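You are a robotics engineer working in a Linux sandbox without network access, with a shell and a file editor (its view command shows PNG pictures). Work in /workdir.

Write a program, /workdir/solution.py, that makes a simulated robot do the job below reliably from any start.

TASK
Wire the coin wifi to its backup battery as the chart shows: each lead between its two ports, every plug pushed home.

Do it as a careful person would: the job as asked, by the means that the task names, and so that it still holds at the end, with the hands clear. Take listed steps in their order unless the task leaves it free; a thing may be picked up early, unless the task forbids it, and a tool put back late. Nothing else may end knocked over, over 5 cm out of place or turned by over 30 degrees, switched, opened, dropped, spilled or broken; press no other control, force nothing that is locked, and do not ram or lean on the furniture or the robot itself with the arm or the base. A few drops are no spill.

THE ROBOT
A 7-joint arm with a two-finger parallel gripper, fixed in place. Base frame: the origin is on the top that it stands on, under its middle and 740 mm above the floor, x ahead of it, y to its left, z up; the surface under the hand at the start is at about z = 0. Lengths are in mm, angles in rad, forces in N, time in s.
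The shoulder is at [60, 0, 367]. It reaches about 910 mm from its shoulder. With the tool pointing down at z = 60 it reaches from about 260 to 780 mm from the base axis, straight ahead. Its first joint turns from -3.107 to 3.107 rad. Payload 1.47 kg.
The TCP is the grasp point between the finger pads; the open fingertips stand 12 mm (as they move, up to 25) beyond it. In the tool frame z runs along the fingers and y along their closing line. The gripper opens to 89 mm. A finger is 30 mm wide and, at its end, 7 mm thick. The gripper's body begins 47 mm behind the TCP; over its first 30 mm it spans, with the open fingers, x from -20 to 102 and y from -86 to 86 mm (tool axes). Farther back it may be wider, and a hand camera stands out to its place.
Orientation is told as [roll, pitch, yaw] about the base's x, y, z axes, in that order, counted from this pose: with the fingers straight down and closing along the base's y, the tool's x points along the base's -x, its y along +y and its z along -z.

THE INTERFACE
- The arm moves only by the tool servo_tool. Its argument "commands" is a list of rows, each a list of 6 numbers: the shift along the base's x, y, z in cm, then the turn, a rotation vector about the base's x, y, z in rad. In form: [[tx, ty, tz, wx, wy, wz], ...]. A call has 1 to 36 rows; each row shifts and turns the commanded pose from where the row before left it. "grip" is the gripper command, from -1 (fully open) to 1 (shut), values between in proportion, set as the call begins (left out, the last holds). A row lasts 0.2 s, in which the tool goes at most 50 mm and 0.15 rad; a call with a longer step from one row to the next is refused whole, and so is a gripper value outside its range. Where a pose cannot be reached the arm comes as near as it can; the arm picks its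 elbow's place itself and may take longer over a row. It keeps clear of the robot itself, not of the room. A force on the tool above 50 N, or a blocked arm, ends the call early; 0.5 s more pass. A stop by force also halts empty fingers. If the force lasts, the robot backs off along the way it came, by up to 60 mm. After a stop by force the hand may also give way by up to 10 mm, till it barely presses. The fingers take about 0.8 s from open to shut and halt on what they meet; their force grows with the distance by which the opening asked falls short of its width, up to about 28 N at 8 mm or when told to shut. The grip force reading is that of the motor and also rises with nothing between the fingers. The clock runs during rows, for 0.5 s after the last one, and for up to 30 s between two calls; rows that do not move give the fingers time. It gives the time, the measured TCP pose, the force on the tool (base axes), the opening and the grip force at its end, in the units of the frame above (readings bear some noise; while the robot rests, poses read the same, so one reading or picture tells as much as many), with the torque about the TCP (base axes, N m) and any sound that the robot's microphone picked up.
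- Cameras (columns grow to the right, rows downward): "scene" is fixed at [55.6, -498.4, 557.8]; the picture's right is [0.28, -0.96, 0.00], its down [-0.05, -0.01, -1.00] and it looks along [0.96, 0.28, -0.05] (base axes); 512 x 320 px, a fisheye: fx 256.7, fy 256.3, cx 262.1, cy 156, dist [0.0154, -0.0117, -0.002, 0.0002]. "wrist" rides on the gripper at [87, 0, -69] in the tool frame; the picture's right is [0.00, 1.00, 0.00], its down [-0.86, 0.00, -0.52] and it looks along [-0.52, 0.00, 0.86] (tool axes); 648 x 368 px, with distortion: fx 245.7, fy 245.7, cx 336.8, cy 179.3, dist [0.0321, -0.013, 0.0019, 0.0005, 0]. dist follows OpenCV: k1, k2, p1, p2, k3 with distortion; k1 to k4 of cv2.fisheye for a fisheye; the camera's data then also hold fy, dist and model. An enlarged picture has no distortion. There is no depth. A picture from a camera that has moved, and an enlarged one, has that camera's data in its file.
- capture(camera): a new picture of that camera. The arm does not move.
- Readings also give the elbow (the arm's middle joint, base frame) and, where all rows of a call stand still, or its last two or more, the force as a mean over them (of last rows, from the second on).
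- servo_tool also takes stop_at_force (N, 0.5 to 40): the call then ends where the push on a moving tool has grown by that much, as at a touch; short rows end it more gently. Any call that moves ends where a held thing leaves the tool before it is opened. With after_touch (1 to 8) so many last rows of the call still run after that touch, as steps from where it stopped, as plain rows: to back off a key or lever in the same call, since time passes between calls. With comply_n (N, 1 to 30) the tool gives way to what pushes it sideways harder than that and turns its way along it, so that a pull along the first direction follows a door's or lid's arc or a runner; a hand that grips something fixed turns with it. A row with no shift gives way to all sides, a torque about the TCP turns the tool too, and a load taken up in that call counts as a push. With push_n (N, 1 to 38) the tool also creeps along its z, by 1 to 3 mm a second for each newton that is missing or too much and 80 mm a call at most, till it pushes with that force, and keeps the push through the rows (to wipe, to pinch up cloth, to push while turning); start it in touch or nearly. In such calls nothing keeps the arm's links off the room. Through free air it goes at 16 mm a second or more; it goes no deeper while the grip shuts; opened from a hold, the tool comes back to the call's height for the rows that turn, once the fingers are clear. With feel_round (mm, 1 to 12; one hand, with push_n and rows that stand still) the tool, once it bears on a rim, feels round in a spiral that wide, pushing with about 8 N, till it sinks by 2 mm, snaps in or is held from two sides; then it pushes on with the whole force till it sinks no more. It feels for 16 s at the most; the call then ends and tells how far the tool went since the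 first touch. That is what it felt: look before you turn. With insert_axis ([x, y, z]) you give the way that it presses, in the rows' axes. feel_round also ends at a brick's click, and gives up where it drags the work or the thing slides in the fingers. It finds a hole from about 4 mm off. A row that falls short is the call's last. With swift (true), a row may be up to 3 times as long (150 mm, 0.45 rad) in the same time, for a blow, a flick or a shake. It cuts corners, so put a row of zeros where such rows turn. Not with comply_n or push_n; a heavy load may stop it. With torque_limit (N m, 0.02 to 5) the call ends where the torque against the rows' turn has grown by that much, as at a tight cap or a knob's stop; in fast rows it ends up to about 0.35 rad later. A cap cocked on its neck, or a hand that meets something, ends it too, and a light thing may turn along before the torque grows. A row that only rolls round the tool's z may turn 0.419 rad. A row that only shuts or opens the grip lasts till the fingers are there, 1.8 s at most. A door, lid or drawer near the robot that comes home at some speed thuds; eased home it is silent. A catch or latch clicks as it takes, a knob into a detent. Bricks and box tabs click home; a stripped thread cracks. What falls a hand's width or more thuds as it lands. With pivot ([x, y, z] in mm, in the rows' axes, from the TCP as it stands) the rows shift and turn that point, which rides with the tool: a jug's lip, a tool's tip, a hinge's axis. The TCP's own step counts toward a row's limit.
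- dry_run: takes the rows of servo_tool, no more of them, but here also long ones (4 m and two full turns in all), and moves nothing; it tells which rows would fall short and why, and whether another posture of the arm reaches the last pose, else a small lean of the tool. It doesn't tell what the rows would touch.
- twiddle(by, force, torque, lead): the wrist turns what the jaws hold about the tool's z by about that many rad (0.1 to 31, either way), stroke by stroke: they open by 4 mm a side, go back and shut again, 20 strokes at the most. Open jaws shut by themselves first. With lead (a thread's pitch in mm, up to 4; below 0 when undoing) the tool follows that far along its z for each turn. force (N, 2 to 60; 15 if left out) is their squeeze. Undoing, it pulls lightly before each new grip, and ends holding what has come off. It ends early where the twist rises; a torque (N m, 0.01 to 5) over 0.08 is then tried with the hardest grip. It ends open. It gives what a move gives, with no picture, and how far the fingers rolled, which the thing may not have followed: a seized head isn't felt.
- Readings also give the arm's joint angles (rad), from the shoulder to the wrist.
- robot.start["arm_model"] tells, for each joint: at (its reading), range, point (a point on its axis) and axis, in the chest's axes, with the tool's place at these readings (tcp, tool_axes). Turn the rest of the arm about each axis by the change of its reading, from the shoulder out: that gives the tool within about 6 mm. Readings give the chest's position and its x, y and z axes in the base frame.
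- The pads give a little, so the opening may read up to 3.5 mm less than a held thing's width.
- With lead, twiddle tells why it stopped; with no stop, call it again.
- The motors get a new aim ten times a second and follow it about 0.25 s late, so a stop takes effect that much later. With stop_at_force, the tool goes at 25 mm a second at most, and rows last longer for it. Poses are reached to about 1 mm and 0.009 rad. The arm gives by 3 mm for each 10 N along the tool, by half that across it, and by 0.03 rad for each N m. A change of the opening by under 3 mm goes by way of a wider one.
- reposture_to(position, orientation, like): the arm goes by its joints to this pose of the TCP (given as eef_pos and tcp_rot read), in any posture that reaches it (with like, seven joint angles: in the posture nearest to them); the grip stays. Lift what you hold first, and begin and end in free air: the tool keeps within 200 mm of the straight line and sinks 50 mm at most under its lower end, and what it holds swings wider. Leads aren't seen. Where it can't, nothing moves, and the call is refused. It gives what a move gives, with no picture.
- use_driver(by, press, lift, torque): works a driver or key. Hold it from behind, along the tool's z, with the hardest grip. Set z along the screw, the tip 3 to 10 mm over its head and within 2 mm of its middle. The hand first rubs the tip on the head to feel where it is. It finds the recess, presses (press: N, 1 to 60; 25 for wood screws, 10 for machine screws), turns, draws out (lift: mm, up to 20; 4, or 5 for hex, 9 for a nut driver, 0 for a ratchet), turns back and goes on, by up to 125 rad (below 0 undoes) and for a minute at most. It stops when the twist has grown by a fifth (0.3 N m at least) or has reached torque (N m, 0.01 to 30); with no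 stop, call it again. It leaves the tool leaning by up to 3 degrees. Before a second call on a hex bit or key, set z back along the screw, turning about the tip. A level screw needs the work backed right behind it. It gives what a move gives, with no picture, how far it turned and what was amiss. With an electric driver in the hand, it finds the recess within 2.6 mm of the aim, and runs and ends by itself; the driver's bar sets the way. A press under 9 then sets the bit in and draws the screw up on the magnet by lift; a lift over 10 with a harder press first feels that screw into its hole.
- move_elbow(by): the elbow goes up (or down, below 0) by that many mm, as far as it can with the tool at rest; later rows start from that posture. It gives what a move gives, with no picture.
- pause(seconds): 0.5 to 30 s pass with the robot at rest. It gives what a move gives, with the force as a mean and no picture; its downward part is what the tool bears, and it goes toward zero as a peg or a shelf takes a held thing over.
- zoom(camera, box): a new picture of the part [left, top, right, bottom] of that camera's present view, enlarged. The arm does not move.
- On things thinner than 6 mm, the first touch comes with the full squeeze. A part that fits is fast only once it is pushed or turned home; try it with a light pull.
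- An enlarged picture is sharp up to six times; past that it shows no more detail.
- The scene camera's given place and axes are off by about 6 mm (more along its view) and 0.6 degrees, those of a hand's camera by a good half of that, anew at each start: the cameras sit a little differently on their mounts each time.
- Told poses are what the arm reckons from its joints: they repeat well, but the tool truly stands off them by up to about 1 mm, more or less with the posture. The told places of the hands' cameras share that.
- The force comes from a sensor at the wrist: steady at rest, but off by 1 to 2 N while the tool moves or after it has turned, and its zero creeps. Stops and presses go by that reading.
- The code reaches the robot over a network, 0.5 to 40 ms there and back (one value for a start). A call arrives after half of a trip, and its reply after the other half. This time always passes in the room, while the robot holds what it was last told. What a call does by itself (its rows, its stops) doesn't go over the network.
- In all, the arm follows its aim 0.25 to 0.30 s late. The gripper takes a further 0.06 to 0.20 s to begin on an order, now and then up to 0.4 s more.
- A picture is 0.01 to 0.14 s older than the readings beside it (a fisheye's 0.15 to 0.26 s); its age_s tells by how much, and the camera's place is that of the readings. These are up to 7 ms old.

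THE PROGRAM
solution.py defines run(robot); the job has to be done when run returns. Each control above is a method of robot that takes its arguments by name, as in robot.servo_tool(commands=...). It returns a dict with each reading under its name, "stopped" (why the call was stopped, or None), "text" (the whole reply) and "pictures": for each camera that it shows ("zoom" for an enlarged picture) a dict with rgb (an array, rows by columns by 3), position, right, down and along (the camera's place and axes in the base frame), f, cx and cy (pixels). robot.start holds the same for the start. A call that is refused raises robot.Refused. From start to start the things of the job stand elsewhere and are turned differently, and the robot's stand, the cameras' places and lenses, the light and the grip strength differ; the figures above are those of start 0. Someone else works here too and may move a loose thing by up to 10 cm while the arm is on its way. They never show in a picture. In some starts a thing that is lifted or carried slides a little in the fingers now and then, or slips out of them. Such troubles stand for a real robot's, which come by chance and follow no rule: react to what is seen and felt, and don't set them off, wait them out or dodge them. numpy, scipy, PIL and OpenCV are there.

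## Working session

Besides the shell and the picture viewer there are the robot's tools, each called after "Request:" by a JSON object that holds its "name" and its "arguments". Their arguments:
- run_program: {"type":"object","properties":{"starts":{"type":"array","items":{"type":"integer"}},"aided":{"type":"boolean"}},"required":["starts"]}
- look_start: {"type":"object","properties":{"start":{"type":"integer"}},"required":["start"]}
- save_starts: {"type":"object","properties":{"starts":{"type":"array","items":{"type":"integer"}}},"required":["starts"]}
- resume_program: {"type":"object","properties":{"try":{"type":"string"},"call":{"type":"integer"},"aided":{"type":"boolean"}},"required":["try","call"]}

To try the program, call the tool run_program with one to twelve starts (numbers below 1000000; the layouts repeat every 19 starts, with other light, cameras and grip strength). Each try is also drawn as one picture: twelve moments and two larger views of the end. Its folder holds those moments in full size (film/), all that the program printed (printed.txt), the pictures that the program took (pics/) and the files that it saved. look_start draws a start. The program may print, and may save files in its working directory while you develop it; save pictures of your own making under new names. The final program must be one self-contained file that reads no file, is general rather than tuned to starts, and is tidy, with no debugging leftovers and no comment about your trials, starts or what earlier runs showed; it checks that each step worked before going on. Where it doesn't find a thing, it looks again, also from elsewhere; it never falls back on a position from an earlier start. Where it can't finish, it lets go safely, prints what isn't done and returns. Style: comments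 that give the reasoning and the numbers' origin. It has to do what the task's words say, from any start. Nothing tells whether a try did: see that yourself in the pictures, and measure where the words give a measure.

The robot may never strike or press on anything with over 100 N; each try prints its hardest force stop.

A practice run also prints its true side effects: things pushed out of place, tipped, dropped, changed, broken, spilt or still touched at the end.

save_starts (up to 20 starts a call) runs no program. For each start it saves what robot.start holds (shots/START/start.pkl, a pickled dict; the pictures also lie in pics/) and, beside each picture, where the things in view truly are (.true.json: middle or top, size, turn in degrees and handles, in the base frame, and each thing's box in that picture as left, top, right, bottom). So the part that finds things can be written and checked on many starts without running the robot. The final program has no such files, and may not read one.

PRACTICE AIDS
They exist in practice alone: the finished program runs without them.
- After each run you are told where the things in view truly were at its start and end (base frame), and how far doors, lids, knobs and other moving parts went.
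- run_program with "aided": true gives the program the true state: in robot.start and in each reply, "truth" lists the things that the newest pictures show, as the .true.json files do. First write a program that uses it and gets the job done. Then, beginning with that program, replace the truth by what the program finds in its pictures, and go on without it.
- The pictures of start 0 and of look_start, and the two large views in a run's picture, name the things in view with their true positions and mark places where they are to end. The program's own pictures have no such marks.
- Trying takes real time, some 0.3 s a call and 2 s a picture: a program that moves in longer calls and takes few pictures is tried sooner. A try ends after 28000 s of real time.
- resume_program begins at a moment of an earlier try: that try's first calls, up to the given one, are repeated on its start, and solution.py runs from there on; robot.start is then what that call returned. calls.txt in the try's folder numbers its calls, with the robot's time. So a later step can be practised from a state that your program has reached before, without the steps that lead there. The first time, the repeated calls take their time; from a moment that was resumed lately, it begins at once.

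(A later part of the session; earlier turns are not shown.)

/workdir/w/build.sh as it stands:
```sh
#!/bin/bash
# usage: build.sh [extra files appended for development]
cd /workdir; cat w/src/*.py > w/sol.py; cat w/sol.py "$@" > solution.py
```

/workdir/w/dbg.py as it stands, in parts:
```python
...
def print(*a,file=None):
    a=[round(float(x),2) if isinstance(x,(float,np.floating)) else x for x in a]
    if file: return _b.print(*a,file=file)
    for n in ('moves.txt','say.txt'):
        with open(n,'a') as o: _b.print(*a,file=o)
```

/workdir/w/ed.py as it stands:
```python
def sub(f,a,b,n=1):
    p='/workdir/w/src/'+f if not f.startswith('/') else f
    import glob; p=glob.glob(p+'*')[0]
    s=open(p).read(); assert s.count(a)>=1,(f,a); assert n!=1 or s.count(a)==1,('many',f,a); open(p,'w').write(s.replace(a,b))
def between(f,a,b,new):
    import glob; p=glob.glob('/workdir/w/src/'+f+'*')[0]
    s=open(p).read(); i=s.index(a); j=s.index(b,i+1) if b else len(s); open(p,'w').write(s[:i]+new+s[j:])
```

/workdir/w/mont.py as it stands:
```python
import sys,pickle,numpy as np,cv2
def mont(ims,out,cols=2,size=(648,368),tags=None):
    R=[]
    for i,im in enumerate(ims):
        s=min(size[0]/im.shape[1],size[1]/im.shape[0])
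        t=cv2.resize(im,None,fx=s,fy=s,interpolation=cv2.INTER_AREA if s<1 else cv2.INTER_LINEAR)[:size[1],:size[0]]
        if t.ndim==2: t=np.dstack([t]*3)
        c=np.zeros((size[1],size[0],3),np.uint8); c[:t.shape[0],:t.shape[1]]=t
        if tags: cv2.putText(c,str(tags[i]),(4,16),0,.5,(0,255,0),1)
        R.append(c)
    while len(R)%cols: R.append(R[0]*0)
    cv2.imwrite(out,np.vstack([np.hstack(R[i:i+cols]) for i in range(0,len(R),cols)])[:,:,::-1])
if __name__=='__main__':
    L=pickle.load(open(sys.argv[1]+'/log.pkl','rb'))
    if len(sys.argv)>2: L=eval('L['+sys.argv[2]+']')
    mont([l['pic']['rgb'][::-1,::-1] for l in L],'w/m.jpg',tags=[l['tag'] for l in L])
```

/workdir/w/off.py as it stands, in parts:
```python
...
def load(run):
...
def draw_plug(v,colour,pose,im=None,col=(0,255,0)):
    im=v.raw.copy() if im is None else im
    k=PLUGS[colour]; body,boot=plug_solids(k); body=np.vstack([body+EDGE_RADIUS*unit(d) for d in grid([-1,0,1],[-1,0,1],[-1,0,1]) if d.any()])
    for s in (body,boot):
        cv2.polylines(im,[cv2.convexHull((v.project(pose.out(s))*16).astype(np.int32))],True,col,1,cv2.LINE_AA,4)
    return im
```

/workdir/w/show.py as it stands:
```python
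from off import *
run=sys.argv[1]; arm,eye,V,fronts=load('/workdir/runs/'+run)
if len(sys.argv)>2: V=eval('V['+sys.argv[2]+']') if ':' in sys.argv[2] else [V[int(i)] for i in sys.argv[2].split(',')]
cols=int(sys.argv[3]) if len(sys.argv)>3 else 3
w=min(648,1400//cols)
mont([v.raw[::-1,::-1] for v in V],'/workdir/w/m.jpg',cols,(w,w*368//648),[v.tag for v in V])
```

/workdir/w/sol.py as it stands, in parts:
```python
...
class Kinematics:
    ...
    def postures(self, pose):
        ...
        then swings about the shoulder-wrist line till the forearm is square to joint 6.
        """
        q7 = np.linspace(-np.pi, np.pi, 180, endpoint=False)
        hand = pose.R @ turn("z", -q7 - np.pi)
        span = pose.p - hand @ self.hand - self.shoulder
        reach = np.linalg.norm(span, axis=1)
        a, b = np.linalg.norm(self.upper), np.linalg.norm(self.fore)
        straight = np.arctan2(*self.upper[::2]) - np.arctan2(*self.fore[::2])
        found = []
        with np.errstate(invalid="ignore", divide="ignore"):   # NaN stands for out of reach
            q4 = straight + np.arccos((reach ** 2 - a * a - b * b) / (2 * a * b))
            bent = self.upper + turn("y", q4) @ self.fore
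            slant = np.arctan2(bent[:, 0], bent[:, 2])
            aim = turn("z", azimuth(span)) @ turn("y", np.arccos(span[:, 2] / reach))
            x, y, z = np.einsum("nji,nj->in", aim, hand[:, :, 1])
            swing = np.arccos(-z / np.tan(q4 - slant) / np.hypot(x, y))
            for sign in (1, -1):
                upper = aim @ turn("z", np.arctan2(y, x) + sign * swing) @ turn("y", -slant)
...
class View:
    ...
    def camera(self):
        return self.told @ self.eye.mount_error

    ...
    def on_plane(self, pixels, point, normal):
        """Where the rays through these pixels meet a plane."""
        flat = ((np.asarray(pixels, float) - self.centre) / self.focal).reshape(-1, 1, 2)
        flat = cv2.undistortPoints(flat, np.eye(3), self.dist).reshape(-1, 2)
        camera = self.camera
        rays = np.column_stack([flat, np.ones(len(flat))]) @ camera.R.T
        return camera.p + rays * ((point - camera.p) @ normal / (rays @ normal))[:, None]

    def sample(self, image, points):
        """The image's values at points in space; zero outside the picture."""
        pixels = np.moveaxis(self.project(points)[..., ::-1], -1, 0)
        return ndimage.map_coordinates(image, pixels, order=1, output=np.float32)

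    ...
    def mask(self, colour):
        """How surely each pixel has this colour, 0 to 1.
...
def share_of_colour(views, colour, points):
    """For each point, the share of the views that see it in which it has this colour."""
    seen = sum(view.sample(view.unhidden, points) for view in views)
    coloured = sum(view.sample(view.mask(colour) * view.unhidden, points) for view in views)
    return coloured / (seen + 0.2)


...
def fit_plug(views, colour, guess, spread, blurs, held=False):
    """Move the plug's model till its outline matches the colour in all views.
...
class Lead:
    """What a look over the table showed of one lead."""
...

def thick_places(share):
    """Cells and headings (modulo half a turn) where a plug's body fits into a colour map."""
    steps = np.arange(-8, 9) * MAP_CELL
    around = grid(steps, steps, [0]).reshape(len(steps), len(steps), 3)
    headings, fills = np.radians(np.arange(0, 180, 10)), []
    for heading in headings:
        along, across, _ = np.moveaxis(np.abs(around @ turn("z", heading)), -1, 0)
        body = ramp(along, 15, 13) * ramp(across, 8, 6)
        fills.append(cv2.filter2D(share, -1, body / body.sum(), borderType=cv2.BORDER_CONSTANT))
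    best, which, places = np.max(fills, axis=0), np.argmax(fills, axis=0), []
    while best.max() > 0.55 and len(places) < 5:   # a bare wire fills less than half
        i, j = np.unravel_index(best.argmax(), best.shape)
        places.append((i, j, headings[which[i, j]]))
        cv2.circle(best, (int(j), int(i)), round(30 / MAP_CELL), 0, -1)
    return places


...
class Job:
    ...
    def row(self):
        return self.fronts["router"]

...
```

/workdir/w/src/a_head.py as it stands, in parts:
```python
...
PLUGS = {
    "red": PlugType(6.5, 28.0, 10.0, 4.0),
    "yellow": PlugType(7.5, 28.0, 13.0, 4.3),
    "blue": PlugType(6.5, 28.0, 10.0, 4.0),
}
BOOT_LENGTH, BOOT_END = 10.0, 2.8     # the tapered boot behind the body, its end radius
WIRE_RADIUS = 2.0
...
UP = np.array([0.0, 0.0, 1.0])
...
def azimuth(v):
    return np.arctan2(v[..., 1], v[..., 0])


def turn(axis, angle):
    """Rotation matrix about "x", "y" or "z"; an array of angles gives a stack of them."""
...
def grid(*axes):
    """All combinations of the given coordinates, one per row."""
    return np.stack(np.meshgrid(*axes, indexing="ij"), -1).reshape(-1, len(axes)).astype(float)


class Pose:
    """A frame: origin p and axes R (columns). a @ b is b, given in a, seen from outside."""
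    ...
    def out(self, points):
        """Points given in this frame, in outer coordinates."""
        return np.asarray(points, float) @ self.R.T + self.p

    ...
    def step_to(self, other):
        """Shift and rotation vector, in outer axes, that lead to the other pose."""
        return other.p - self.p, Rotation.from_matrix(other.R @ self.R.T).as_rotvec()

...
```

View /workdir/w/sheet0.jpg

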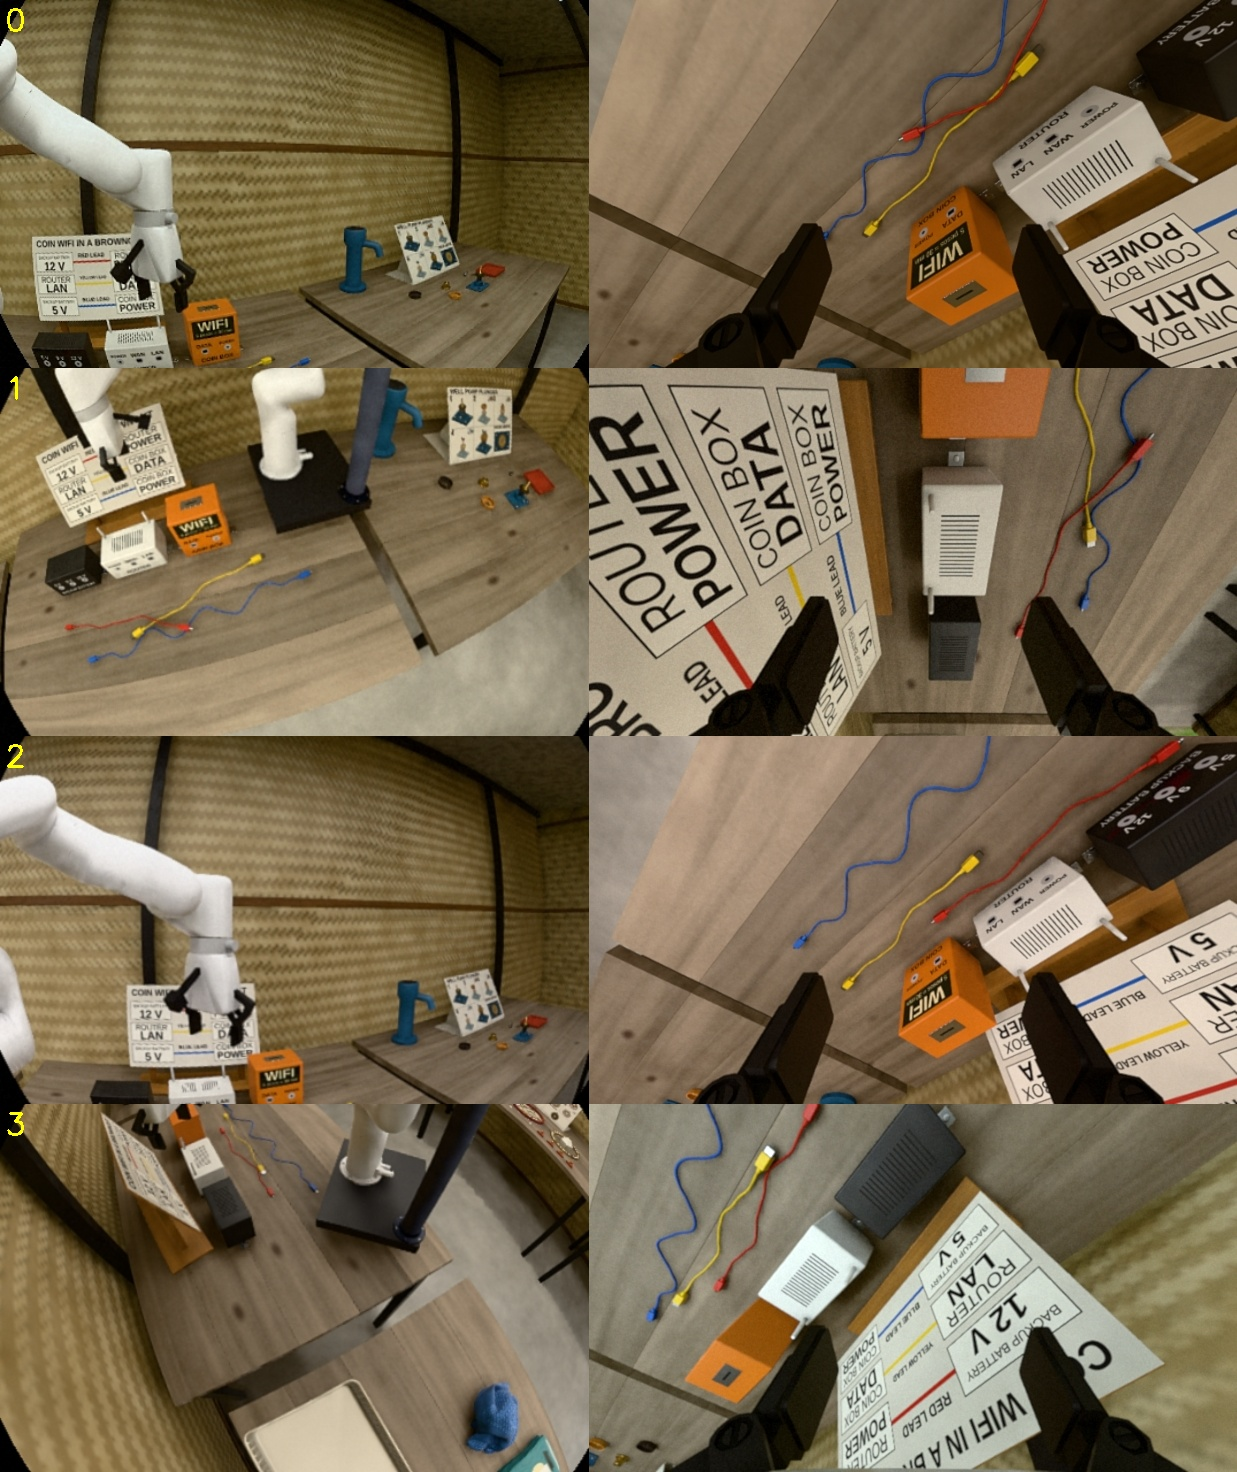

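```bash
cd /workdir; ls runs/006_start0 runs/007_start0 shots/0 shots/0/pics; cat w/t10.py; python3 -c "
import json;print(json.dumps(json.load(open('shots/0/pics/000_wrist.true.json')))[:1500])"
```

```text
runs/006_start0:
calls.txt
film
film.png
log.pkl
pics
printed.txt
solution.py

runs/007_start0:
calls.txt
film
film.png
moves.txt
pics
printed.txt
solution.py
views.pkl

shots/0:
pics
start.pkl

shots/0/pics:
000_scene.json
000_scene.png
000_scene.true.json
000_wrist.json
000_wrist.png
000_wrist.true.json
from off import *
for s in (0,7,13,15):
    arm,eye,V,fronts=cal(s); t=time.time(); L=map_leads([V[0]],fronts['router']); print(s,time.time()-t)
    for c,l in L.items(): print('  ',c,len(l.wire),[(p.out([-14,0,0]).round(),round(np.degrees(p.heading))) for p in l.plugs], len(trace_wire(l.wire,np.zeros(3)))*5)
{"time_s": 0.0, "things": [{"name": "red lead", "centre": [374.0, 11.0, 5.0], "corners": [[242.0, 126.0, 6.0], [242.0, 126.0, 6.0], [489.0, -115.0, 7.0], [489.0, -115.0, 7.0]], "top_z": 9.0, "box": [336, -19, 468, 129]}, {"name": "red plug", "centre": [228.0, 143.0, 7.0], "size": [13.0, 13.0, 48.0], "yaw": 40.0, "tilt": 90, "foot_top_z": [0.0, 13.0]}, {"name": "red plug", "centre": [498.0, -135.0, 7.0], "size": [13.0, 13.0, 48.0], "yaw": 25.0, "tilt": 90, "foot_top_z": [0.0, 13.0], "box": [309, 127, 337, 142]}, {"name": "yellow lead", "centre": [547.0, -99.0, 3.0], "corners": [[415.0, 9.0, 7.0], [415.0, 9.0, 7.0], [679.0, -206.0, 7.0], [679.0, -206.0, 7.0]], "top_z": 7.0, "box": [288, 78, 424, 222]}, {"name": "yellow plug", "centre": [396.0, 23.0, 8.0], "size": [15.0, 15.0, 51.0], "yaw": 51.0, "tilt": 90, "foot_top_z": [0.0, 15.0], "box": [422, 44, 456, 81]}, {"name": "yellow plug", "centre": [697.0, -221.0, 8.0], "size": [15.0, 15.0, 51.0], "yaw": 51.0, "tilt":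 90, "foot_top_z": [0.0, 15.0], "box": [272, 220, 290, 238]}, {"name": "blue lead", "centre": [477.0, -118.0, 2.0], "corners": [[245.0, 71.0, 6.0], [245.0, 71.0, 6.0], [709.0, -309.0, 6.0], [709.0, -309.0, 6.0]], "top_z": 6.0, "box": [238, -19, 427, 233]}, {"name": "blue plug", "centre": [229.0, 85.0, 7.0], "size": [13.0, 13.0, 48.0], "yaw": 49.0, "tilt": 90, "foot_top_z": [0.0, 13.0]}, {"name": "blue plug", "centre": [726.0, -323.0, 7.0], "size": [13.0, 13.0, 48.0], "yaw": 51.0, "tilt": 90, "foot_top_z": [0.0, 13.0], 
```

```bash
cd /workdir/w; python3 - <<'E'
from ed import *
between('h_map','        found = []\n','def thick_places','''        found = [identify_plug(views, colour, Pose(points[i, j] * [1, 1, 0] + kind.half * UP, row.R @ turn("z", heading)))
                 for i, j, heading in thick_places(share)]
        plugs = []
        for score, pose in sorted(found, key=lambda entry: -entry[0]):
            if score > 0.55 and all(np.linalg.norm(pose.out(MIDDLE) - other.out(MIDDLE)) > 15 for other in plugs):
                plugs.append(pose)
        leads[colour] = Lead(points[wire], plugs)
    return leads


def identify_plug(views, colour, middle):
    """Fit a plug to a thick place and tell its ends apart; returns a score and its pose."""
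    seeing = [view for view in views if view.sample(view.unhidden, middle.out(grid([-25, 25], [0], [0]))).all()]
    if not seeing:
        return 0.0, middle
    for blur in (2.5, 1.2):
        # The boot and the wire have the plug's colour; the pin has not.
        ahead, behind = (share_of_colour(seeing, colour, middle.out(
            grid(side * np.arange(19, 36, 2), np.arange(-8, 9, 2), [0]))).mean() for side in (1, -1))
        guess = middle @ Pose(R=turn("z", np.pi * (ahead > behind))) @ Pose(-MIDDLE)
        pose, agreement = fit_plug(seeing, colour, guess, (8, 8, 2, 0.05, 0.05, 0.3), (blur,))
        middle = pose @ Pose(MIDDLE)
    return agreement - min(ahead, behind), pose


''')
sub('a_head','BOOT_LENGTH, BOOT_END','MIDDLE = np.array([-14.0, 0.0, 0.0])  # of the body\nBOOT_LENGTH, BOOT_END')
E
./build.sh w/dbg.py; python3 t10.py
```

```text
0 0.9238235950469971
   red 349 [(array([ 497., -135.,    7.]), -65)] 100
   yellow 1056 [(array([397.,  22.,   9.]), 144), (array([ 695., -221.,    8.]), -45)] 430
   blue 665 [] 535
7 1.0219228267669678
   red 897 [(array([ 166., -251.,    7.]), 88), (array([ 142., -654.,    7.]), -95)] 445
   yellow 1294 [(array([ 191., -402.,    9.]), 63), (array([ 144., -764.,    8.]), -105)] 430
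   blue 731 [] 525
13 0.8941104412078857
   red 472 [(array([ 514., -233.,    7.]), -51)] 340
   yellow 1017 [(array([ 337., -140.,    9.]), 140), (array([ 629., -385.,    7.]), -44)] 425
   blue 875 [(array([ 717., -395.,    6.]), -38)] 580
15 0.820946216583252
   red 188 [(array([ 522., -130.,    6.]), -43)] 90
   yellow 1027 [(array([453., -52.,   8.]), 136), (array([ 678., -360.,    8.]), -56)] 425
   blue 651 [(array([389., 109.,   7.]), 124)] 175
```

Request:
{"name": "run_program", "arguments": {"starts": [0,2,4,13], "aided": true}}

```text
start 0: the program ran to its end; ended at 211 s after 131 calls; force stops 5, the hardest at 64 N; side effects: none; picture: runs/008_start0/film.png
truly, at the start (base frame, mm): red lead middle [374.0, 11.0, 5.0]; red plug middle [228.0, 143.0, 7.0], turned 40.0 degrees; red plug middle [498.0, -135.0, 7.0], turned 25.0 degrees; yellow lead middle [547.0, -99.0, 3.0]; yellow plug middle [396.0, 23.0, 8.0], turned 51.0 degrees; yellow plug middle [697.0, -221.0, 8.0], turned 51.0 degrees; blue lead middle [477.0, -118.0, 2.0]; blue plug middle [229.0, 85.0, 7.0], turned 49.0 degrees; blue plug middle [726.0, -323.0, 7.0], turned 51.0 degrees
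truly, at the end (base frame, mm): red lead middle [280.0, 106.0, 3.0]; red plug middle [469.0, 46.0, 7.0], turned 87.0 degrees; yellow lead middle [525.0, -91.0, 3.0]; yellow plug middle [367.0, 21.0, 8.0], turned 55.0 degrees; yellow plug middle [680.0, -207.0, 8.0], turned 53.0 degrees; blue lead middle [476.0, -122.0, 2.0]; blue plug middle [223.0, 82.0, 7.0], turned 51.0 degrees; blue plug middle [733.0, -324.0, 7.0], turned 55.0 degrees

start 2: the program ran to its end; ended at 125 s after 85 calls; force stops 0; side effects: none; picture: runs/008_start2/film.png
truly, at the start (base frame, mm): red lead middle [482.0, 17.0, 3.0]; red plug middle [349.0, 168.0, 7.0], turned 41.0 degrees; red plug middle [615.0, -135.0, 7.0], turned 41.0 degrees; yellow lead middle [651.0, -214.0, 3.0]; yellow plug middle [507.0, -85.0, 8.0], turned 48.0 degrees; yellow plug middle [795.0, -343.0, 8.0], turned 48.0 degrees; blue lead middle [452.0, -194.0, 2.0]; blue plug middle [228.0, 35.0, 7.0], turned 44.0 degrees; blue plug middle [678.0, -424.0, 7.0], turned 44.0 degrees
truly, at the end (base frame, mm): red lead middle [482.0, 17.0, 3.0]; red plug middle [349.0, 168.0, 7.0], turned 41.0 degrees; red plug middle [615.0, -135.0, 7.0], turned 41.0 degrees; yellow lead middle [641.0, -210.0, 3.0]; yellow plug middle [489.0, -89.0, 8.0], turned 55.0 degrees; yellow plug middle [788.0, -336.0, 8.0], turned 50.0 degrees; blue lead middle [453.0, -196.0, 2.0]; blue plug middle [218.0, 30.0, 7.0], turned 49.0 degrees; blue plug middle [688.0, -424.0, 7.0], turned 49.0 degrees

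start 4: the program ran to its end; ended at 164 s after 107 calls; force stops 0; side effects: none; picture: runs/008_start4/film.png
truly, at the start (base frame, mm): red lead middle [499.0, -46.0, 4.0]; red plug middle [387.0, 122.0, 7.0], turned 36.0 degrees; red plug middle [588.0, -226.0, 7.0], turned 20.0 degrees; yellow lead middle [553.0, -153.0, 3.0]; yellow plug middle [406.0, -27.0, 8.0], turned 49.0 degrees; yellow plug middle [699.0, -278.0, 8.0], turned 44.0 degrees; blue lead middle [433.0, -145.0, 2.0]; blue plug middle [260.0, 124.0, 7.0], turned 35.0 degrees; blue plug middle [629.0, -403.0, 7.0], turned 35.0 degrees; wiring chart middle [792.0, 100.0, 175.0], turned -46.0 degrees
truly, at the end (base frame, mm): red lead middle [499.0, -59.0, 4.0]; red plug middle [393.0, 113.0, 7.0], turned 35.0 degrees; yellow lead middle [556.0, -152.0, 3.0]; yellow plug middle [408.0, -26.0, 8.0], turned 51.0 degrees; yellow plug middle [699.0, -282.0, 8.0], turned 46.0 degrees; blue lead middle [434.0, -144.0, 2.0]; blue plug middle [245.0, 120.0, 7.0], turned 44.0 degrees; blue plug middle [643.0, -394.0, 7.0], turned 42.0 degrees

start 13: the program ran to its end; ended at 155 s after 97 calls; force stops 0; side effects: none; picture: runs/008_start13/film.png
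truly, at the start (base frame, mm): red lead middle [388.0, -76.0, 3.0]; red plug middle [261.0, 81.0, 7.0], turned 39.0 degrees; red plug middle [516.0, -232.0, 7.0], turned 39.0 degrees; yellow lead middle [485.0, -262.0, 3.0]; yellow plug middle [336.0, -138.0, 8.0], turned 50.0 degrees; yellow plug middle [634.0, -386.0, 8.0], turned 50.0 degrees; blue lead middle [440.0, -255.0, 4.0]; blue plug middle [201.0, -11.0, 7.0], turned 54.0 degrees; blue plug middle [719.0, -394.0, 7.0], turned 54.0 degrees
truly, at the end (base frame, mm): red lead middle [399.0, -80.0, 3.0]; red plug middle [267.0, 73.0, 7.0], turned 42.0 degrees; red plug middle [544.0, -222.0, 7.0], turned 52.0 degrees; yellow lead middle [490.0, -261.0, 3.0]; yellow plug middle [340.0, -137.0, 8.0], turned 52.0 degrees; yellow plug middle [633.0, -391.0, 8.0], turned 46.0 degrees; blue lead middle [438.0, -253.0, 3.0]; blue plug middle [220.0, 9.0, 7.0], turned 44.0 degrees; blue plug middle [709.0, -420.0, 7.0], turned 48.0 degrees
```

```bash
cd /workdir; for s in 0 2 4 13; do echo "--- $s"; cat runs/008_start$s/say.txt; done; grep -n "stopp" runs/008_start0/moves.txt | cut -c1-420
```

```text
--- 0
Trying another way: a move ended early: the force on the tool passed its limit at 56 N (the readings are from after the stop); the commanded pose is now the measured one
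Trying another way: a move ended early: the force on the tool passed its limit at 64 N (the readings are from after the stop); the commanded pose is now the measured one
Trying another way: a move ended early: the force on the tool passed its limit at 50 N (the readings are from after the stop); the commanded pose is now the measured one
Trying another way: a move ended early: the force on the tool passed its limit at 50 N (the readings are from after the stop); the commanded pose is now the measured one
Trying another way: a move ended early: the force on the tool passed its limit at 50 N (the readings are from after the stop); the commanded pose is now the measured one
== red ('battery', '12 V') 2
top 1.0 [ 2.71  0.35 -0.58]
both 0.96 [217.59 154.31   6.4 ] [  0.34 -10.13 130.18]
held 0.71 [ 1.87 -0.18  6.33] [-3.47 -8.17  1.84]
TROUBLE no way from here to the port
== red ('router', 'POWER') 2
top 1.0 [ 1.23 -1.61  0.45]
both 0.98 [ 502.98 -149.64    7.35] [  1.18 -14.6  -65.13]
held 0.75 [ 7.36 -0.5  16.67] [-3.19 10.94  4.81]
held 0.78 [  3.55  -0.33 -20.3 ] [0.59 7.01 0.45]
port 0.83 [ 0.    0.23 -0.43]
touch [-7.43  0.16  0.67] None
push [-5.19  0.49  0.43] None
== yellow ('router', 'LAN') 1
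top 1.0 [ 3.88 -1.41  0.85]
both 0.98 [386.15  30.91   8.02] [  0.19  -5.29 141.16]
held 0.72 [ 3.   -0.77  4.63] [  2.03 -10.52  -0.61]
TROUBLE no way from here to the port
== yellow ('coin box', 'DATA') 1
top 1.0 [ 2.81 -0.67  0.86]
both 0.97 [367.7   25.82   7.71] [  0.41  -4.33 148.12]
held 0.71 [ 3.   -0.11  6.88] [  2.33 -10.54  -0.26]
TROUBLE no way from here to the port
== blue ('battery', '5 V') 2
top 1.0 [ 2.54 -0.32  0.22]
both 0.99 [217.44  94.36   6.6 ] [  0.72  -2.22 138.74]
held 0.83 [ 0.53  0.04 12.82] [ 2.88 -9.49 -1.37]
TROUBLE no way from here to the port
== blue ('coin box', 'POWER') 2
top 1.0 [ 1.69 -1.33 -0.44]
both 0.98 [ 738.21 -336.29    5.06] [  1.69  -9.8  -39.98]
held 0.66 [ 2.15 -0.63  4.02] [1.88 0.31 0.69]
TROUBLE no way from here to the port
--- 2
== red ('battery', '12 V') 1
TROUBLE the hand cannot get at the plug
== red ('router', 'POWER') 1
TROUBLE the hand cannot get at the plug
== yellow ('router', 'LAN') 2
top 1.0 [ 3.18 -0.9   0.2 ]
both 0.89 [496.   -73.84   6.23] [  3.74  -2.98 137.19]
held 0.56 [ 1.04 -0.79  1.95] [  3.26 -11.37  -0.37]
TROUBLE no way from here to the port
== yellow ('coin box', 'DATA') 2
TROUBLE the hand cannot get at the plug
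== blue ('battery', '5 V') 2
top 1.0 [1.84 0.51 0.4 ]
both 1.0 [217.34  47.52   6.38] [  1.03  -1.09 134.1 ]
held 0.73 [ 0.49 -0.26 10.91] [  3.71 -11.39  -1.56]
TROUBLE no way from here to the port
== blue ('coin box', 'POWER') 2
top 1.0 [ 0.72 -2.57 -0.44]
both 0.96 [ 687.33 -435.31    6.08] [  1.5   -9.28 -46.65]
held 0.74 [-0.39  0.1  13.04] [ 2.6  -9.17 -1.03]
TROUBLE no way from here to the port
--- 4
== red ('battery', '12 V') 2
TROUBLE the hand cannot get at the plug
== red ('router', 'POWER') 2
top 1.0 [ 1.06 -2.44  0.29]
both 0.95 [ 591.36 -240.19    7.5 ] [  1.03 -10.6  -70.04]
held 0.75 [-1.21 -0.65 13.99] [ 0.61 -6.91  2.09]
TROUBLE no way from here to the port
== yellow ('router', 'LAN') 2
top 1.0 [ 3.29 -1.09  0.41]
both 0.97 [395.34 -17.1    7.71] [  0.09  -4.97 139.12]
held 0.62 [-0.03 -0.51  1.08] [ 1.77 -9.3   0.58]
TROUBLE no way from here to the port
== yellow ('coin box', 'DATA') 2
top 1.0 [ 1.26 -0.73 -0.25]
both 0.97 [ 700.67 -278.68    7.66] [  0.18  -8.24 -38.22]
held 0.78 [2.95 0.05 7.01] [ -0.06 -11.1    1.  ]
TROUBLE no way from here to the port
== blue ('battery', '5 V') 2
top 1.0 [ 3.42 -2.19  0.23]
both 0.98 [251.02 137.37   7.15] [  0.53  -3.83 124.84]
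held 0.81 [ 0.73 -0.42 12.77] [  3.55 -10.11  -2.28]
TROUBLE no way from here to the port
== blue ('coin box', 'POWER') 2
top 1.0 [ 1.95 -1.37 -0.1 ]
both 0.97 [ 640.33 -420.83    3.21] [  4.85 -20.85 -55.6 ]
held 0.67 [ 7.1   0.09 -4.14] [ 2.64 -1.42 -3.32]
TROUBLE no way from here to the port
--- 13
== red ('battery', '12 V') 1
TROUBLE a move ended early: None
== red ('router', 'POWER') 1
top 1.0 [-0.11 -0.5   0.16]
both 0.97 [ 523.77 -243.12    6.75] [  0.45  -8.47 -51.16]
held 0.83 [ 1.71 -0.69 13.01] [ 4.45 -9.78  0.44]
TROUBLE no way from here to the port
== yellow ('router', 'LAN') 2
top 1.0 [2.17 0.6  0.86]
both 0.98 [ 326.21 -129.23    9.09] [  1.95  -5.8  140.29]
held 0.42 [ 1.97 -0.27  5.44] [-4.64 -9.13  1.6 ]
TROUBLE the plug does not show between the fingers
== yellow ('coin box', 'DATA') 2
top 1.0 [ 1.61  0.58 -0.17]
both 0.98 [ 640.29 -390.62    7.35] [  1.23  -9.99 -40.22]
held 0.74 [ 3.6  -0.1   2.44] [-1.79 -7.46  2.05]
TROUBLE no way from here to the port
== blue ('battery', '5 V') 2
top 1.0 [1.04 0.23 0.13]
both 0.98 [189.97  -2.78   6.67] [  0.15  -4.16 141.77]
held 0.82 [ 1.48 -0.82 10.37] [ 3.08 -8.4  -1.59]
TROUBLE no way from here to the port
== blue ('coin box', 'POWER') 2
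TROUBLE the hand cannot get at the plug
18:take_posture swing<travel {} stoppe=the force on the tool passed its limit at 56 N (the readings are from after the sto t=25.0 eef_po=[589.9,-17.6,156.7] tcp_ro=[0.642,-0.089,-1.026] force=[0.8,0.9,0.2] wrist_=[-0.08,0.04,-0.05] finger=31.9 grip_f=0.1 joint =[2.225,-0.607,-2.539,2.161,-1.778,-0.168,-0.805] stops =1,the hardest at 56 N
20:take_posture swing<travel {} stoppe=the force on the tool passed its limit at 64 N (the readings are from after the sto t=26.4 eef_po=[621.7,-5.5,155.3] tcp_ro=[0.52,0.282,-1.736] force=[-1.9,3.2,2.1] wrist_=[-0.27,-0.11,-0.01] finger=34.0 grip_f=1.1 joint =[2.227,-0.649,-2.419,2.142,-1.497,0.052,-0.246] stops =2,the hardest at 64 N
22:take_posture swing<travel {} stoppe=the force on the tool passed its limit at 50 N (the readings are from after the sto t=27.8 eef_po=[630.5,-6.2,158.1] tcp_ro=[0.372,0.393,-2.124] force=[-4.5,0.0,4.1] wrist_=[0.17,0.22,0.01] finger=33.6 grip_f=7.8 joint =[2.215,-0.658,-2.353,2.129,-1.356,0.168,0.009] stops =3,the hardest at 64 N
24:take_posture swing<travel {} stoppe=the force on the tool passed its limit at 50 N (the readings are from after the sto t=29.2 eef_po=[604.7,-31.5,172.0] tcp_ro=[0.237,0.351,-2.623] force=[-3.7,0.6,1.9] wrist_=[0.08,0.18,0.02] finger=31.9 grip_f=0.1 joint =[2.208,-0.497,-2.325,2.21,-1.143,0.318,0.325] stops =4,the hardest at 64 N
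26:take_posture swing<travel {} stoppe=the force on the tool passed its limit at 50 N (the readings are from after the sto t=30.5 eef_po=[585.7,-45.7,177.6] tcp_ro=[0.197,0.33,-2.908] force=[-0.2,0.1,1.0] wrist_=[0.12,0.17,0.04] finger=29.6 grip_f=0.7 joint =[2.194,-0.415,-2.307,2.253,-1.066,0.394,0.543] stops =5,the hardest at 64 N
83:servo slide<insert {'stop_at_force': 4} stoppe=stopped in row 8: the force on the tool changed by as much as was asked; the comman t=106.6 eef_po=[426.5,80.5,87.3] tcp_ro=[-0.009,-0.361,0.782] force=[-0.2,-0.2,0.2] wrist_=[-0.05,0.05,0.0] finger=13.2 grip_f=28.3 joint =[1.726,-0.995,-1.958,2.611,-1.78,0.555,-2.683] stops =5,the hardest at 64 N
85:servo slide<insert {'stop_at_force': 20} stoppe=stopped in row 11: the force on the tool changed by as much as was asked; the comma t=109.2 eef_po=[428.0,82.5,87.2] tcp_ro=[-0.007,-0.355,0.777] force=[-0.7,-0.9,-0.1] wrist_=[0.0,-0.05,-0.01] finger=12.8 grip_f=27.9 joint =[1.738,-0.995,-1.955,2.604,-1.768,0.562,-2.677] stops =5,the hardest at 64 N
```

```bash
cd /workdir; head -40 runs/008_start0/moves.txt | cut -c1-260; python3 w/show.py 008_start0 '0:15' 3
```

```text
VIEW 0 __init__<run
servo slide<rise {} t=1.8 eef_po=[443.9,-113.8,430.5] tcp_ro=[0.0,0.0,0.0] force=[-0.2,-0.3,-0.4] wrist_=[0.05,-0.03,-0.01] finger=88.8 grip_f=0.0 joint =[-0.998,-0.333,0.597,2.016,0.187,1.407,2.684]
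take_posture swing<travel {} t=3.4 eef_po=[375.8,-94.2,449.9] tcp_ro=[0.004,-0.051,0.496] force=[0.9,-0.2,0.0] wrist_=[0.03,0.14,0.0] finger=88.8 grip_f=0.1 joint =[-0.222,-0.531,-0.07,2.187,0.002,1.45,2.361]
VIEW 1 find_row<survey
take_posture swing<travel {} t=9.1 eef_po=[376.3,-94.1,450.2] tcp_ro=[0.0,-0.049,-1.071] force=[1.2,-0.7,0.6] wrist_=[0.11,0.18,-0.01] finger=88.8 grip_f=0.1 joint =[0.515,-0.651,-0.536,2.168,-0.358,1.532,-1.99]
VIEW 2 find_row<survey
servo set_gap<survey {'grip': 0.4157303370786517} t=11.7 eef_po=[376.3,-94.1,450.2] tcp_ro=[0.0,-0.049,-1.071] force=[1.0,-0.7,0.4] mean f=[1.02,-0.82,0.42] wrist_=[0.11,0.15,-0.01] finger=25.6 grip_f=0.0 joint =[0.515,-0.649,-0.536,2.168,-0.358,1.532,-1.99]
take_posture swing<swing {} t=13.9 eef_po=[625.4,-140.7,398.3] tcp_ro=[-0.229,-0.915,-0.235] force=[1.0,0.8,1.2] wrist_=[0.01,0.2,-0.15] finger=25.6 grip_f=0.0 joint =[0.737,-0.091,-0.993,2.204,-1.367,0.265,-1.857]
take_posture swing<swing {} t=16.1 eef_po=[398.2,-31.3,247.1] tcp_ro=[0.0,-0.157,0.782] force=[-0.7,0.7,-0.3] wrist_=[-0.11,-0.11,-0.03] finger=25.6 grip_f=0.1 joint =[1.052,0.424,-1.522,2.236,-2.423,-0.963,-1.682]
VIEW 3 find_ports<survey
VIEW 4 find_ports<survey
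take_posture swing<travel {} t=19.1 eef_po=[265.7,207.8,142.1] tcp_ro=[-0.003,-0.412,0.25] force=[-0.3,0.7,0.1] wrist_=[-0.1,-0.03,-0.05] finger=25.6 grip_f=0.1 joint =[2.562,0.365,-1.759,2.707,-2.445,-0.199,-0.061]
VIEW 5 find_ports<survey
VIEW 6 find_ports<survey
take_posture swing<travel {} t=22.4 eef_po=[443.2,17.9,131.6] tcp_ro=[-0.002,-0.505,0.78] force=[-1.0,1.3,-0.4] wrist_=[-0.16,-0.16,-0.12] finger=25.6 grip_f=0.1 joint =[2.08,-0.485,-2.398,2.353,-2.557,-0.262,-1.744]
VIEW 7 find_ports<survey
VIEW 8 find_ports<survey
take_posture swing<travel {} stoppe=the force on the tool passed its limit at 56 N (the readings are from after the sto t=25.0 eef_po=[589.9,-17.6,156.7] tcp_ro=[0.642,-0.089,-1.026] force=[0.8,0.9,0.2] wrist_=[-0.08,0.04,-0.05] finger=31.9 grip_f=0.1 joint =[
Trying another way: a move ended early: the force on the tool passed its limit at 56 N (the readings are from after the stop); the commanded pose is now the measured one
take_posture swing<travel {} stoppe=the force on the tool passed its limit at 64 N (the readings are from after the sto t=26.4 eef_po=[621.7,-5.5,155.3] tcp_ro=[0.52,0.282,-1.736] force=[-1.9,3.2,2.1] wrist_=[-0.27,-0.11,-0.01] finger=34.0 grip_f=1.1 joint =[2
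Trying another way: a move ended early: the force on the tool passed its limit at 64 N (the readings are from after the stop); the commanded pose is now the measured one
take_posture swing<travel {} stoppe=the force on the tool passed its limit at 50 N (the readings are from after the sto t=27.8 eef_po=[630.5,-6.2,158.1] tcp_ro=[0.372,0.393,-2.124] force=[-4.5,0.0,4.1] wrist_=[0.17,0.22,0.01] finger=33.6 grip_f=7.8 joint =[2.2
Trying another way: a move ended early: the force on the tool passed its limit at 50 N (the readings are from after the stop); the commanded pose is now the measured one
take_posture swing<travel {} stoppe=the force on the tool passed its limit at 50 N (the readings are from after the sto t=29.2 eef_po=[604.7,-31.5,172.0] tcp_ro=[0.237,0.351,-2.623] force=[-3.7,0.6,1.9] wrist_=[0.08,0.18,0.02] finger=31.9 grip_f=0.1 joint =[2.
Trying another way: a move ended early: the force on the tool passed its limit at 50 N (the readings are from after the stop); the commanded pose is now the measured one
take_posture swing<travel {} stoppe=the force on the tool passed its limit at 50 N (the readings are from after the sto t=30.5 eef_po=[585.7,-45.7,177.6] tcp_ro=[0.197,0.33,-2.908] force=[-0.2,0.1,1.0] wrist_=[0.12,0.17,0.04] finger=29.6 grip_f=0.7 joint =[2.1
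Trying another way: a move ended early: the force on the tool passed its limit at 50 N (the readings are from after the stop); the commanded pose is now the measured one
take_posture swing<travel {} t=31.9 eef_po=[494.0,-107.1,175.8] tcp_ro=[0.068,0.225,2.321] force=[1.2,-0.6,0.7] wrist_=[0.11,0.19,-0.04] finger=29.2 grip_f=0.1 joint =[2.049,-0.192,-2.255,2.412,-0.663,0.555,1.164] stops =5,the hardest at 64 N
take_posture swing<travel {} t=33.4 eef_po=[391.1,-211.5,192.8] tcp_ro=[-0.002,0.107,1.304] force=[0.6,-0.6,0.1] wrist_=[0.08,0.1,-0.02] finger=29.2 grip_f=0.0 joint =[1.744,0.066,-2.269,2.532,-0.091,0.623,1.384] stops =5,the hardest at 64 N
VIEW 9 find_ports<survey
take_posture swing<swing {} t=36.0 eef_po=[591.6,-53.3,287.9] tcp_ro=[-0.712,-0.352,1.044] force=[-0.2,-0.5,-0.8] wrist_=[0.03,-0.1,0.05] finger=29.2 grip_f=0.1 joint =[2.08,-0.218,-1.897,2.349,1.374,-0.38,0.806] stops =5,the hardest at 64 N
take_posture swing<swing {} t=38.3 eef_po=[259.5,117.3,297.4] tcp_ro=[-0.003,0.37,0.787] force=[0.4,0.1,-0.1] wrist_=[-0.02,0.06,-0.02] finger=29.2 grip_f=0.1 joint =[2.463,-0.471,-1.574,2.208,2.726,-1.354,0.368] stops =5,the hardest at 64 N
VIEW 10 look_over_table<run
take_posture swing<swing {} t=40.7 eef_po=[683.4,-7.3,493.3] tcp_ro=[-0.946,-0.796,1.12] force=[-0.3,-0.8,-0.8] wrist_=[0.04,-0.13,0.1] finger=29.2 grip_f=0.0 joint =[1.431,0.023,-1.286,1.995,1.538,-0.099,1.002] stops =5,the hardest at 64 N
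take_posture swing<swing {} t=43.7 eef_po=[534.9,-243.7,287.5] tcp_ro=[-0.003,0.162,0.785] force=[0.4,0.1,0.0] wrist_=[-0.02,0.06,-0.01] finger=29.2 grip_f=0.0 joint =[0.517,0.545,-1.122,1.777,0.354,1.169,1.656] stops =5,the hardest at 64 N
VIEW 11 look_over_table<run
== red ('battery', '12 V') 2
take_posture swing<travel {} t=48.1 eef_po=[532.3,226.1,285.0] tcp_ro=[-0.658,-0.358,1.955] force=[0.9,-1.4,-0.2] wrist_=[0.17,0.09,0.17] finger=29.2 grip_f=0.1 joint =[1.895,-0.11,-1.389,2.41,1.18,0.129,0.644] stops =5,the hardest at 64 N
take_posture swing<travel {} t=50.0 eef_po=[228.4,140.1,98.1] tcp_ro=[-0.003,0.112,2.255] force=[1.6,-0.5,0.6] wrist_=[0.08,0.24,-0.02] finger=29.2 grip_f=0.1 joint =[2.882,-0.614,-1.791,2.791,1.85,-0.737,0.019] stops =5,the hardest at 64 N
VIEW 12 zoom_on<take
```

View /workdir/w/m.jpg

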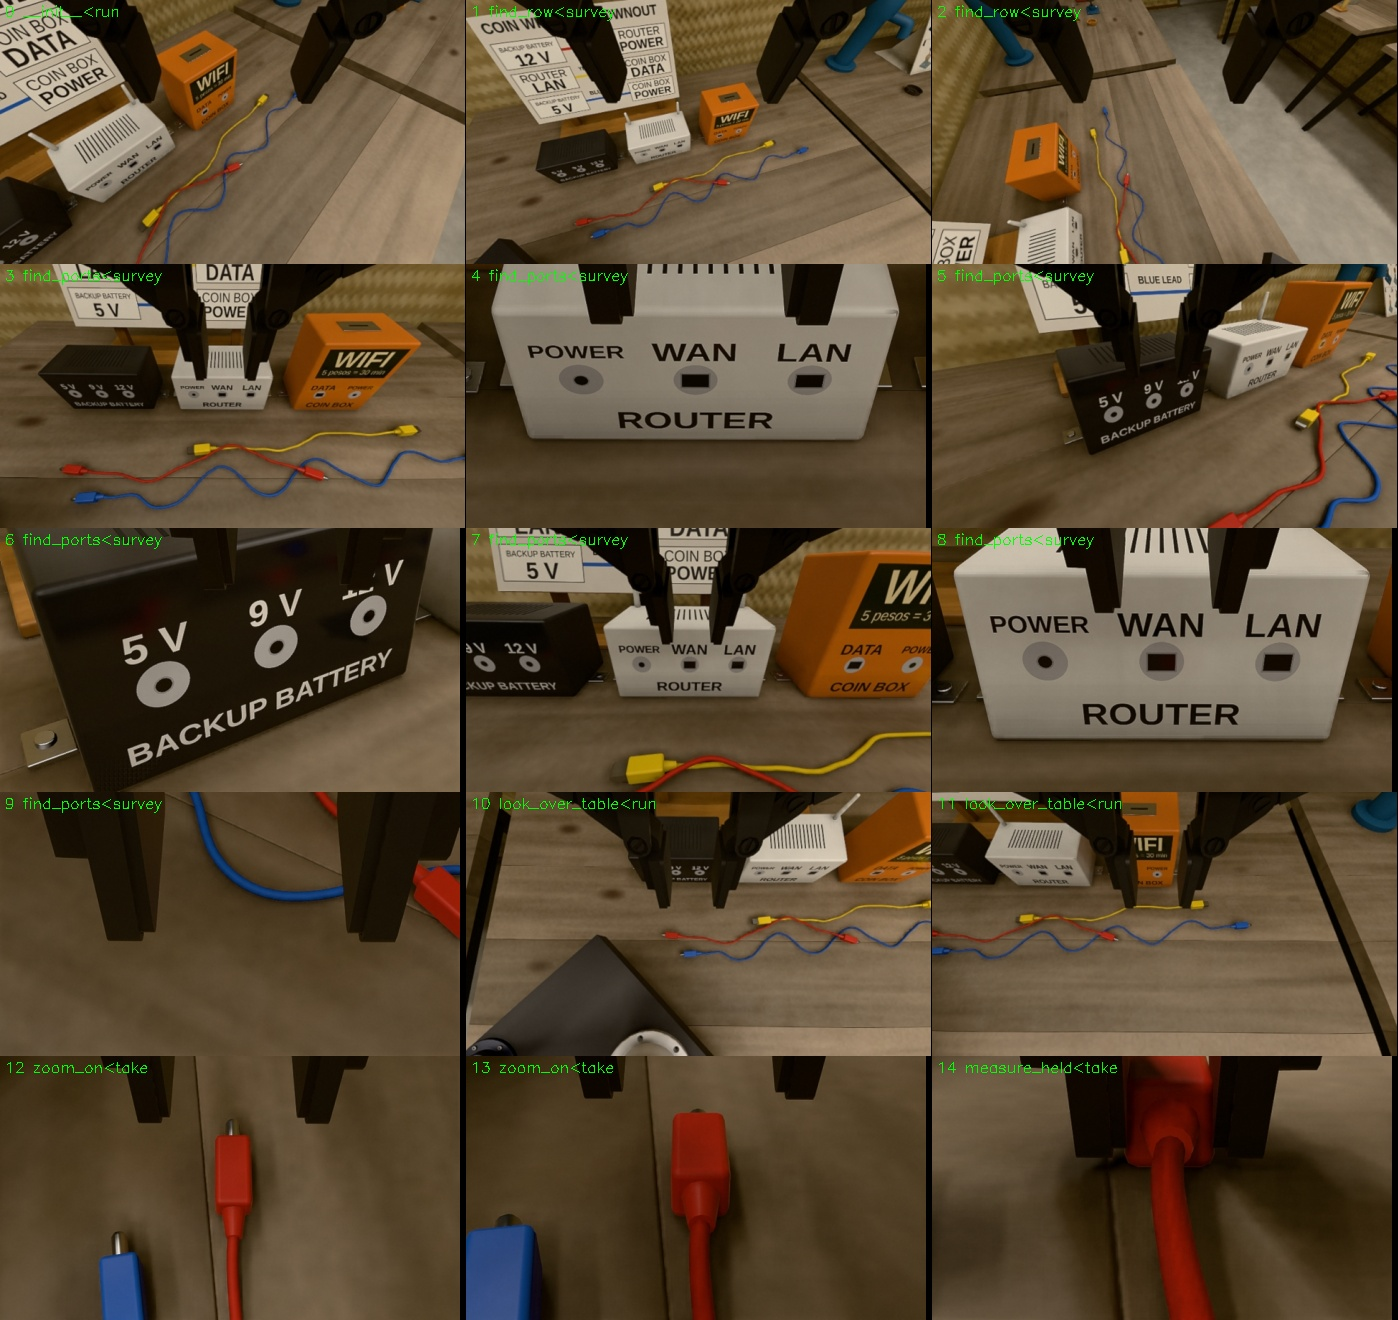

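```bash
cd /workdir; sed -n 12,26p runs/008_start0/calls.txt | cut -c1-420; cd w; cat > t11.py <<'E'
from off import *
ims=[];tags=[]
for s in (0,4):
    arm,eye,V,fronts=load(f'/workdir/runs/008_start{s}')
    print(s,eye.mount_error.p,Pose().step_to(eye.mount_error)[1])
    I=[i for i,v in enumerate(V) if 'zoom_on<take' in v.tag and 'zoom_on<take' in V[i-1].tag]
    for i in I[:3]:
        top,low=V[i-1],V[i]
        c=top.on_plane([np.array(top.raw.shape[1::-1])/2],np.array([0,0,7.]),UP)[0]
        colour=max(PLUGS,key=lambda k:top.sample(top.mask(k),c[None])[0])
        g=Pose(c,turn('z',azimuth(top.camera.R[:,2])))@Pose(-MIDDLE)
        p,a=fit_plug([top],colour,g,(10,10,1,.05,.05,.3),(4,1.5,.5))
        p2,a2=fit_plug([top,low],colour,p,(4,4,3,.12,.12,.15),(1.5,.4))
        p3,a3=fit_plug([top,low],colour,Pose(p.p,turn('z',p.heading)),(4,4,3,.001,.001,.15),(1.5,.4))
        print(colour,p2.out(MIDDLE),np.degrees(Rotation.from_matrix(p2.R).as_euler('xyz')),a2,p3.out(MIDDLE),a3)
        for v in (top,low): ims.append(draw_plug(v,colour,p3,draw_plug(v,colour,p2),(255,255,255))[::-1,::-1]); tags.append(v.tag)
mont(ims,'m.jpg',2,(648,368),tags[:8]) if 0 else mont(ims[:8],'m.jpg',2,(648,368),tags[:8])
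E
python3 t11.py
```

```text
12 19.2 s capture
13 19.2 s zoom
14 22.4 s reposture_to
15 22.4 s capture
16 22.5 s zoom
17 25.0 s reposture_to
18 26.4 s reposture_to
19 27.8 s reposture_to
20 29.2 s reposture_to
21 30.5 s reposture_to
22 31.9 s reposture_to
23 33.4 s reposture_to
24 33.4 s zoom
25 36.0 s reposture_to
26 38.3 s reposture_to
0 [ 0.57 -0.32 -1.65] [-0.01  0.   -0.01]
red [226.48 143.79   3.92] [  0.33 -10.28 130.18] 0.96094936 [227.08 143.05   5.82] 0.99295765
red [ 497.27 -137.34    3.84] [  1.18 -14.58 -65.12] 0.98369944 [ 496.72 -136.12    6.49] 0.99742794
yellow [397.    22.16   6.73] [  0.18  -5.25 141.16] 0.9753292 [397.34  21.89   7.64] 0.99451673
4 [1.24 0.01 6.43] [ 0. -0. -0.]
red [ 586.66 -227.27    4.89] [  1.05 -10.82 -70.03] 0.9485399 [ 586.41 -226.33    6.9 ] 0.9866088
yellow [405.9  -26.24   6.54] [  0.1   -4.73 139.13] 0.974278 [406.23 -26.5    7.38] 0.99127847
yellow [ 689.78 -270.11    5.65] [  0.17  -8.2  -38.23] 0.9674325 [ 688.92 -269.4     7.38] 0.9913791
```

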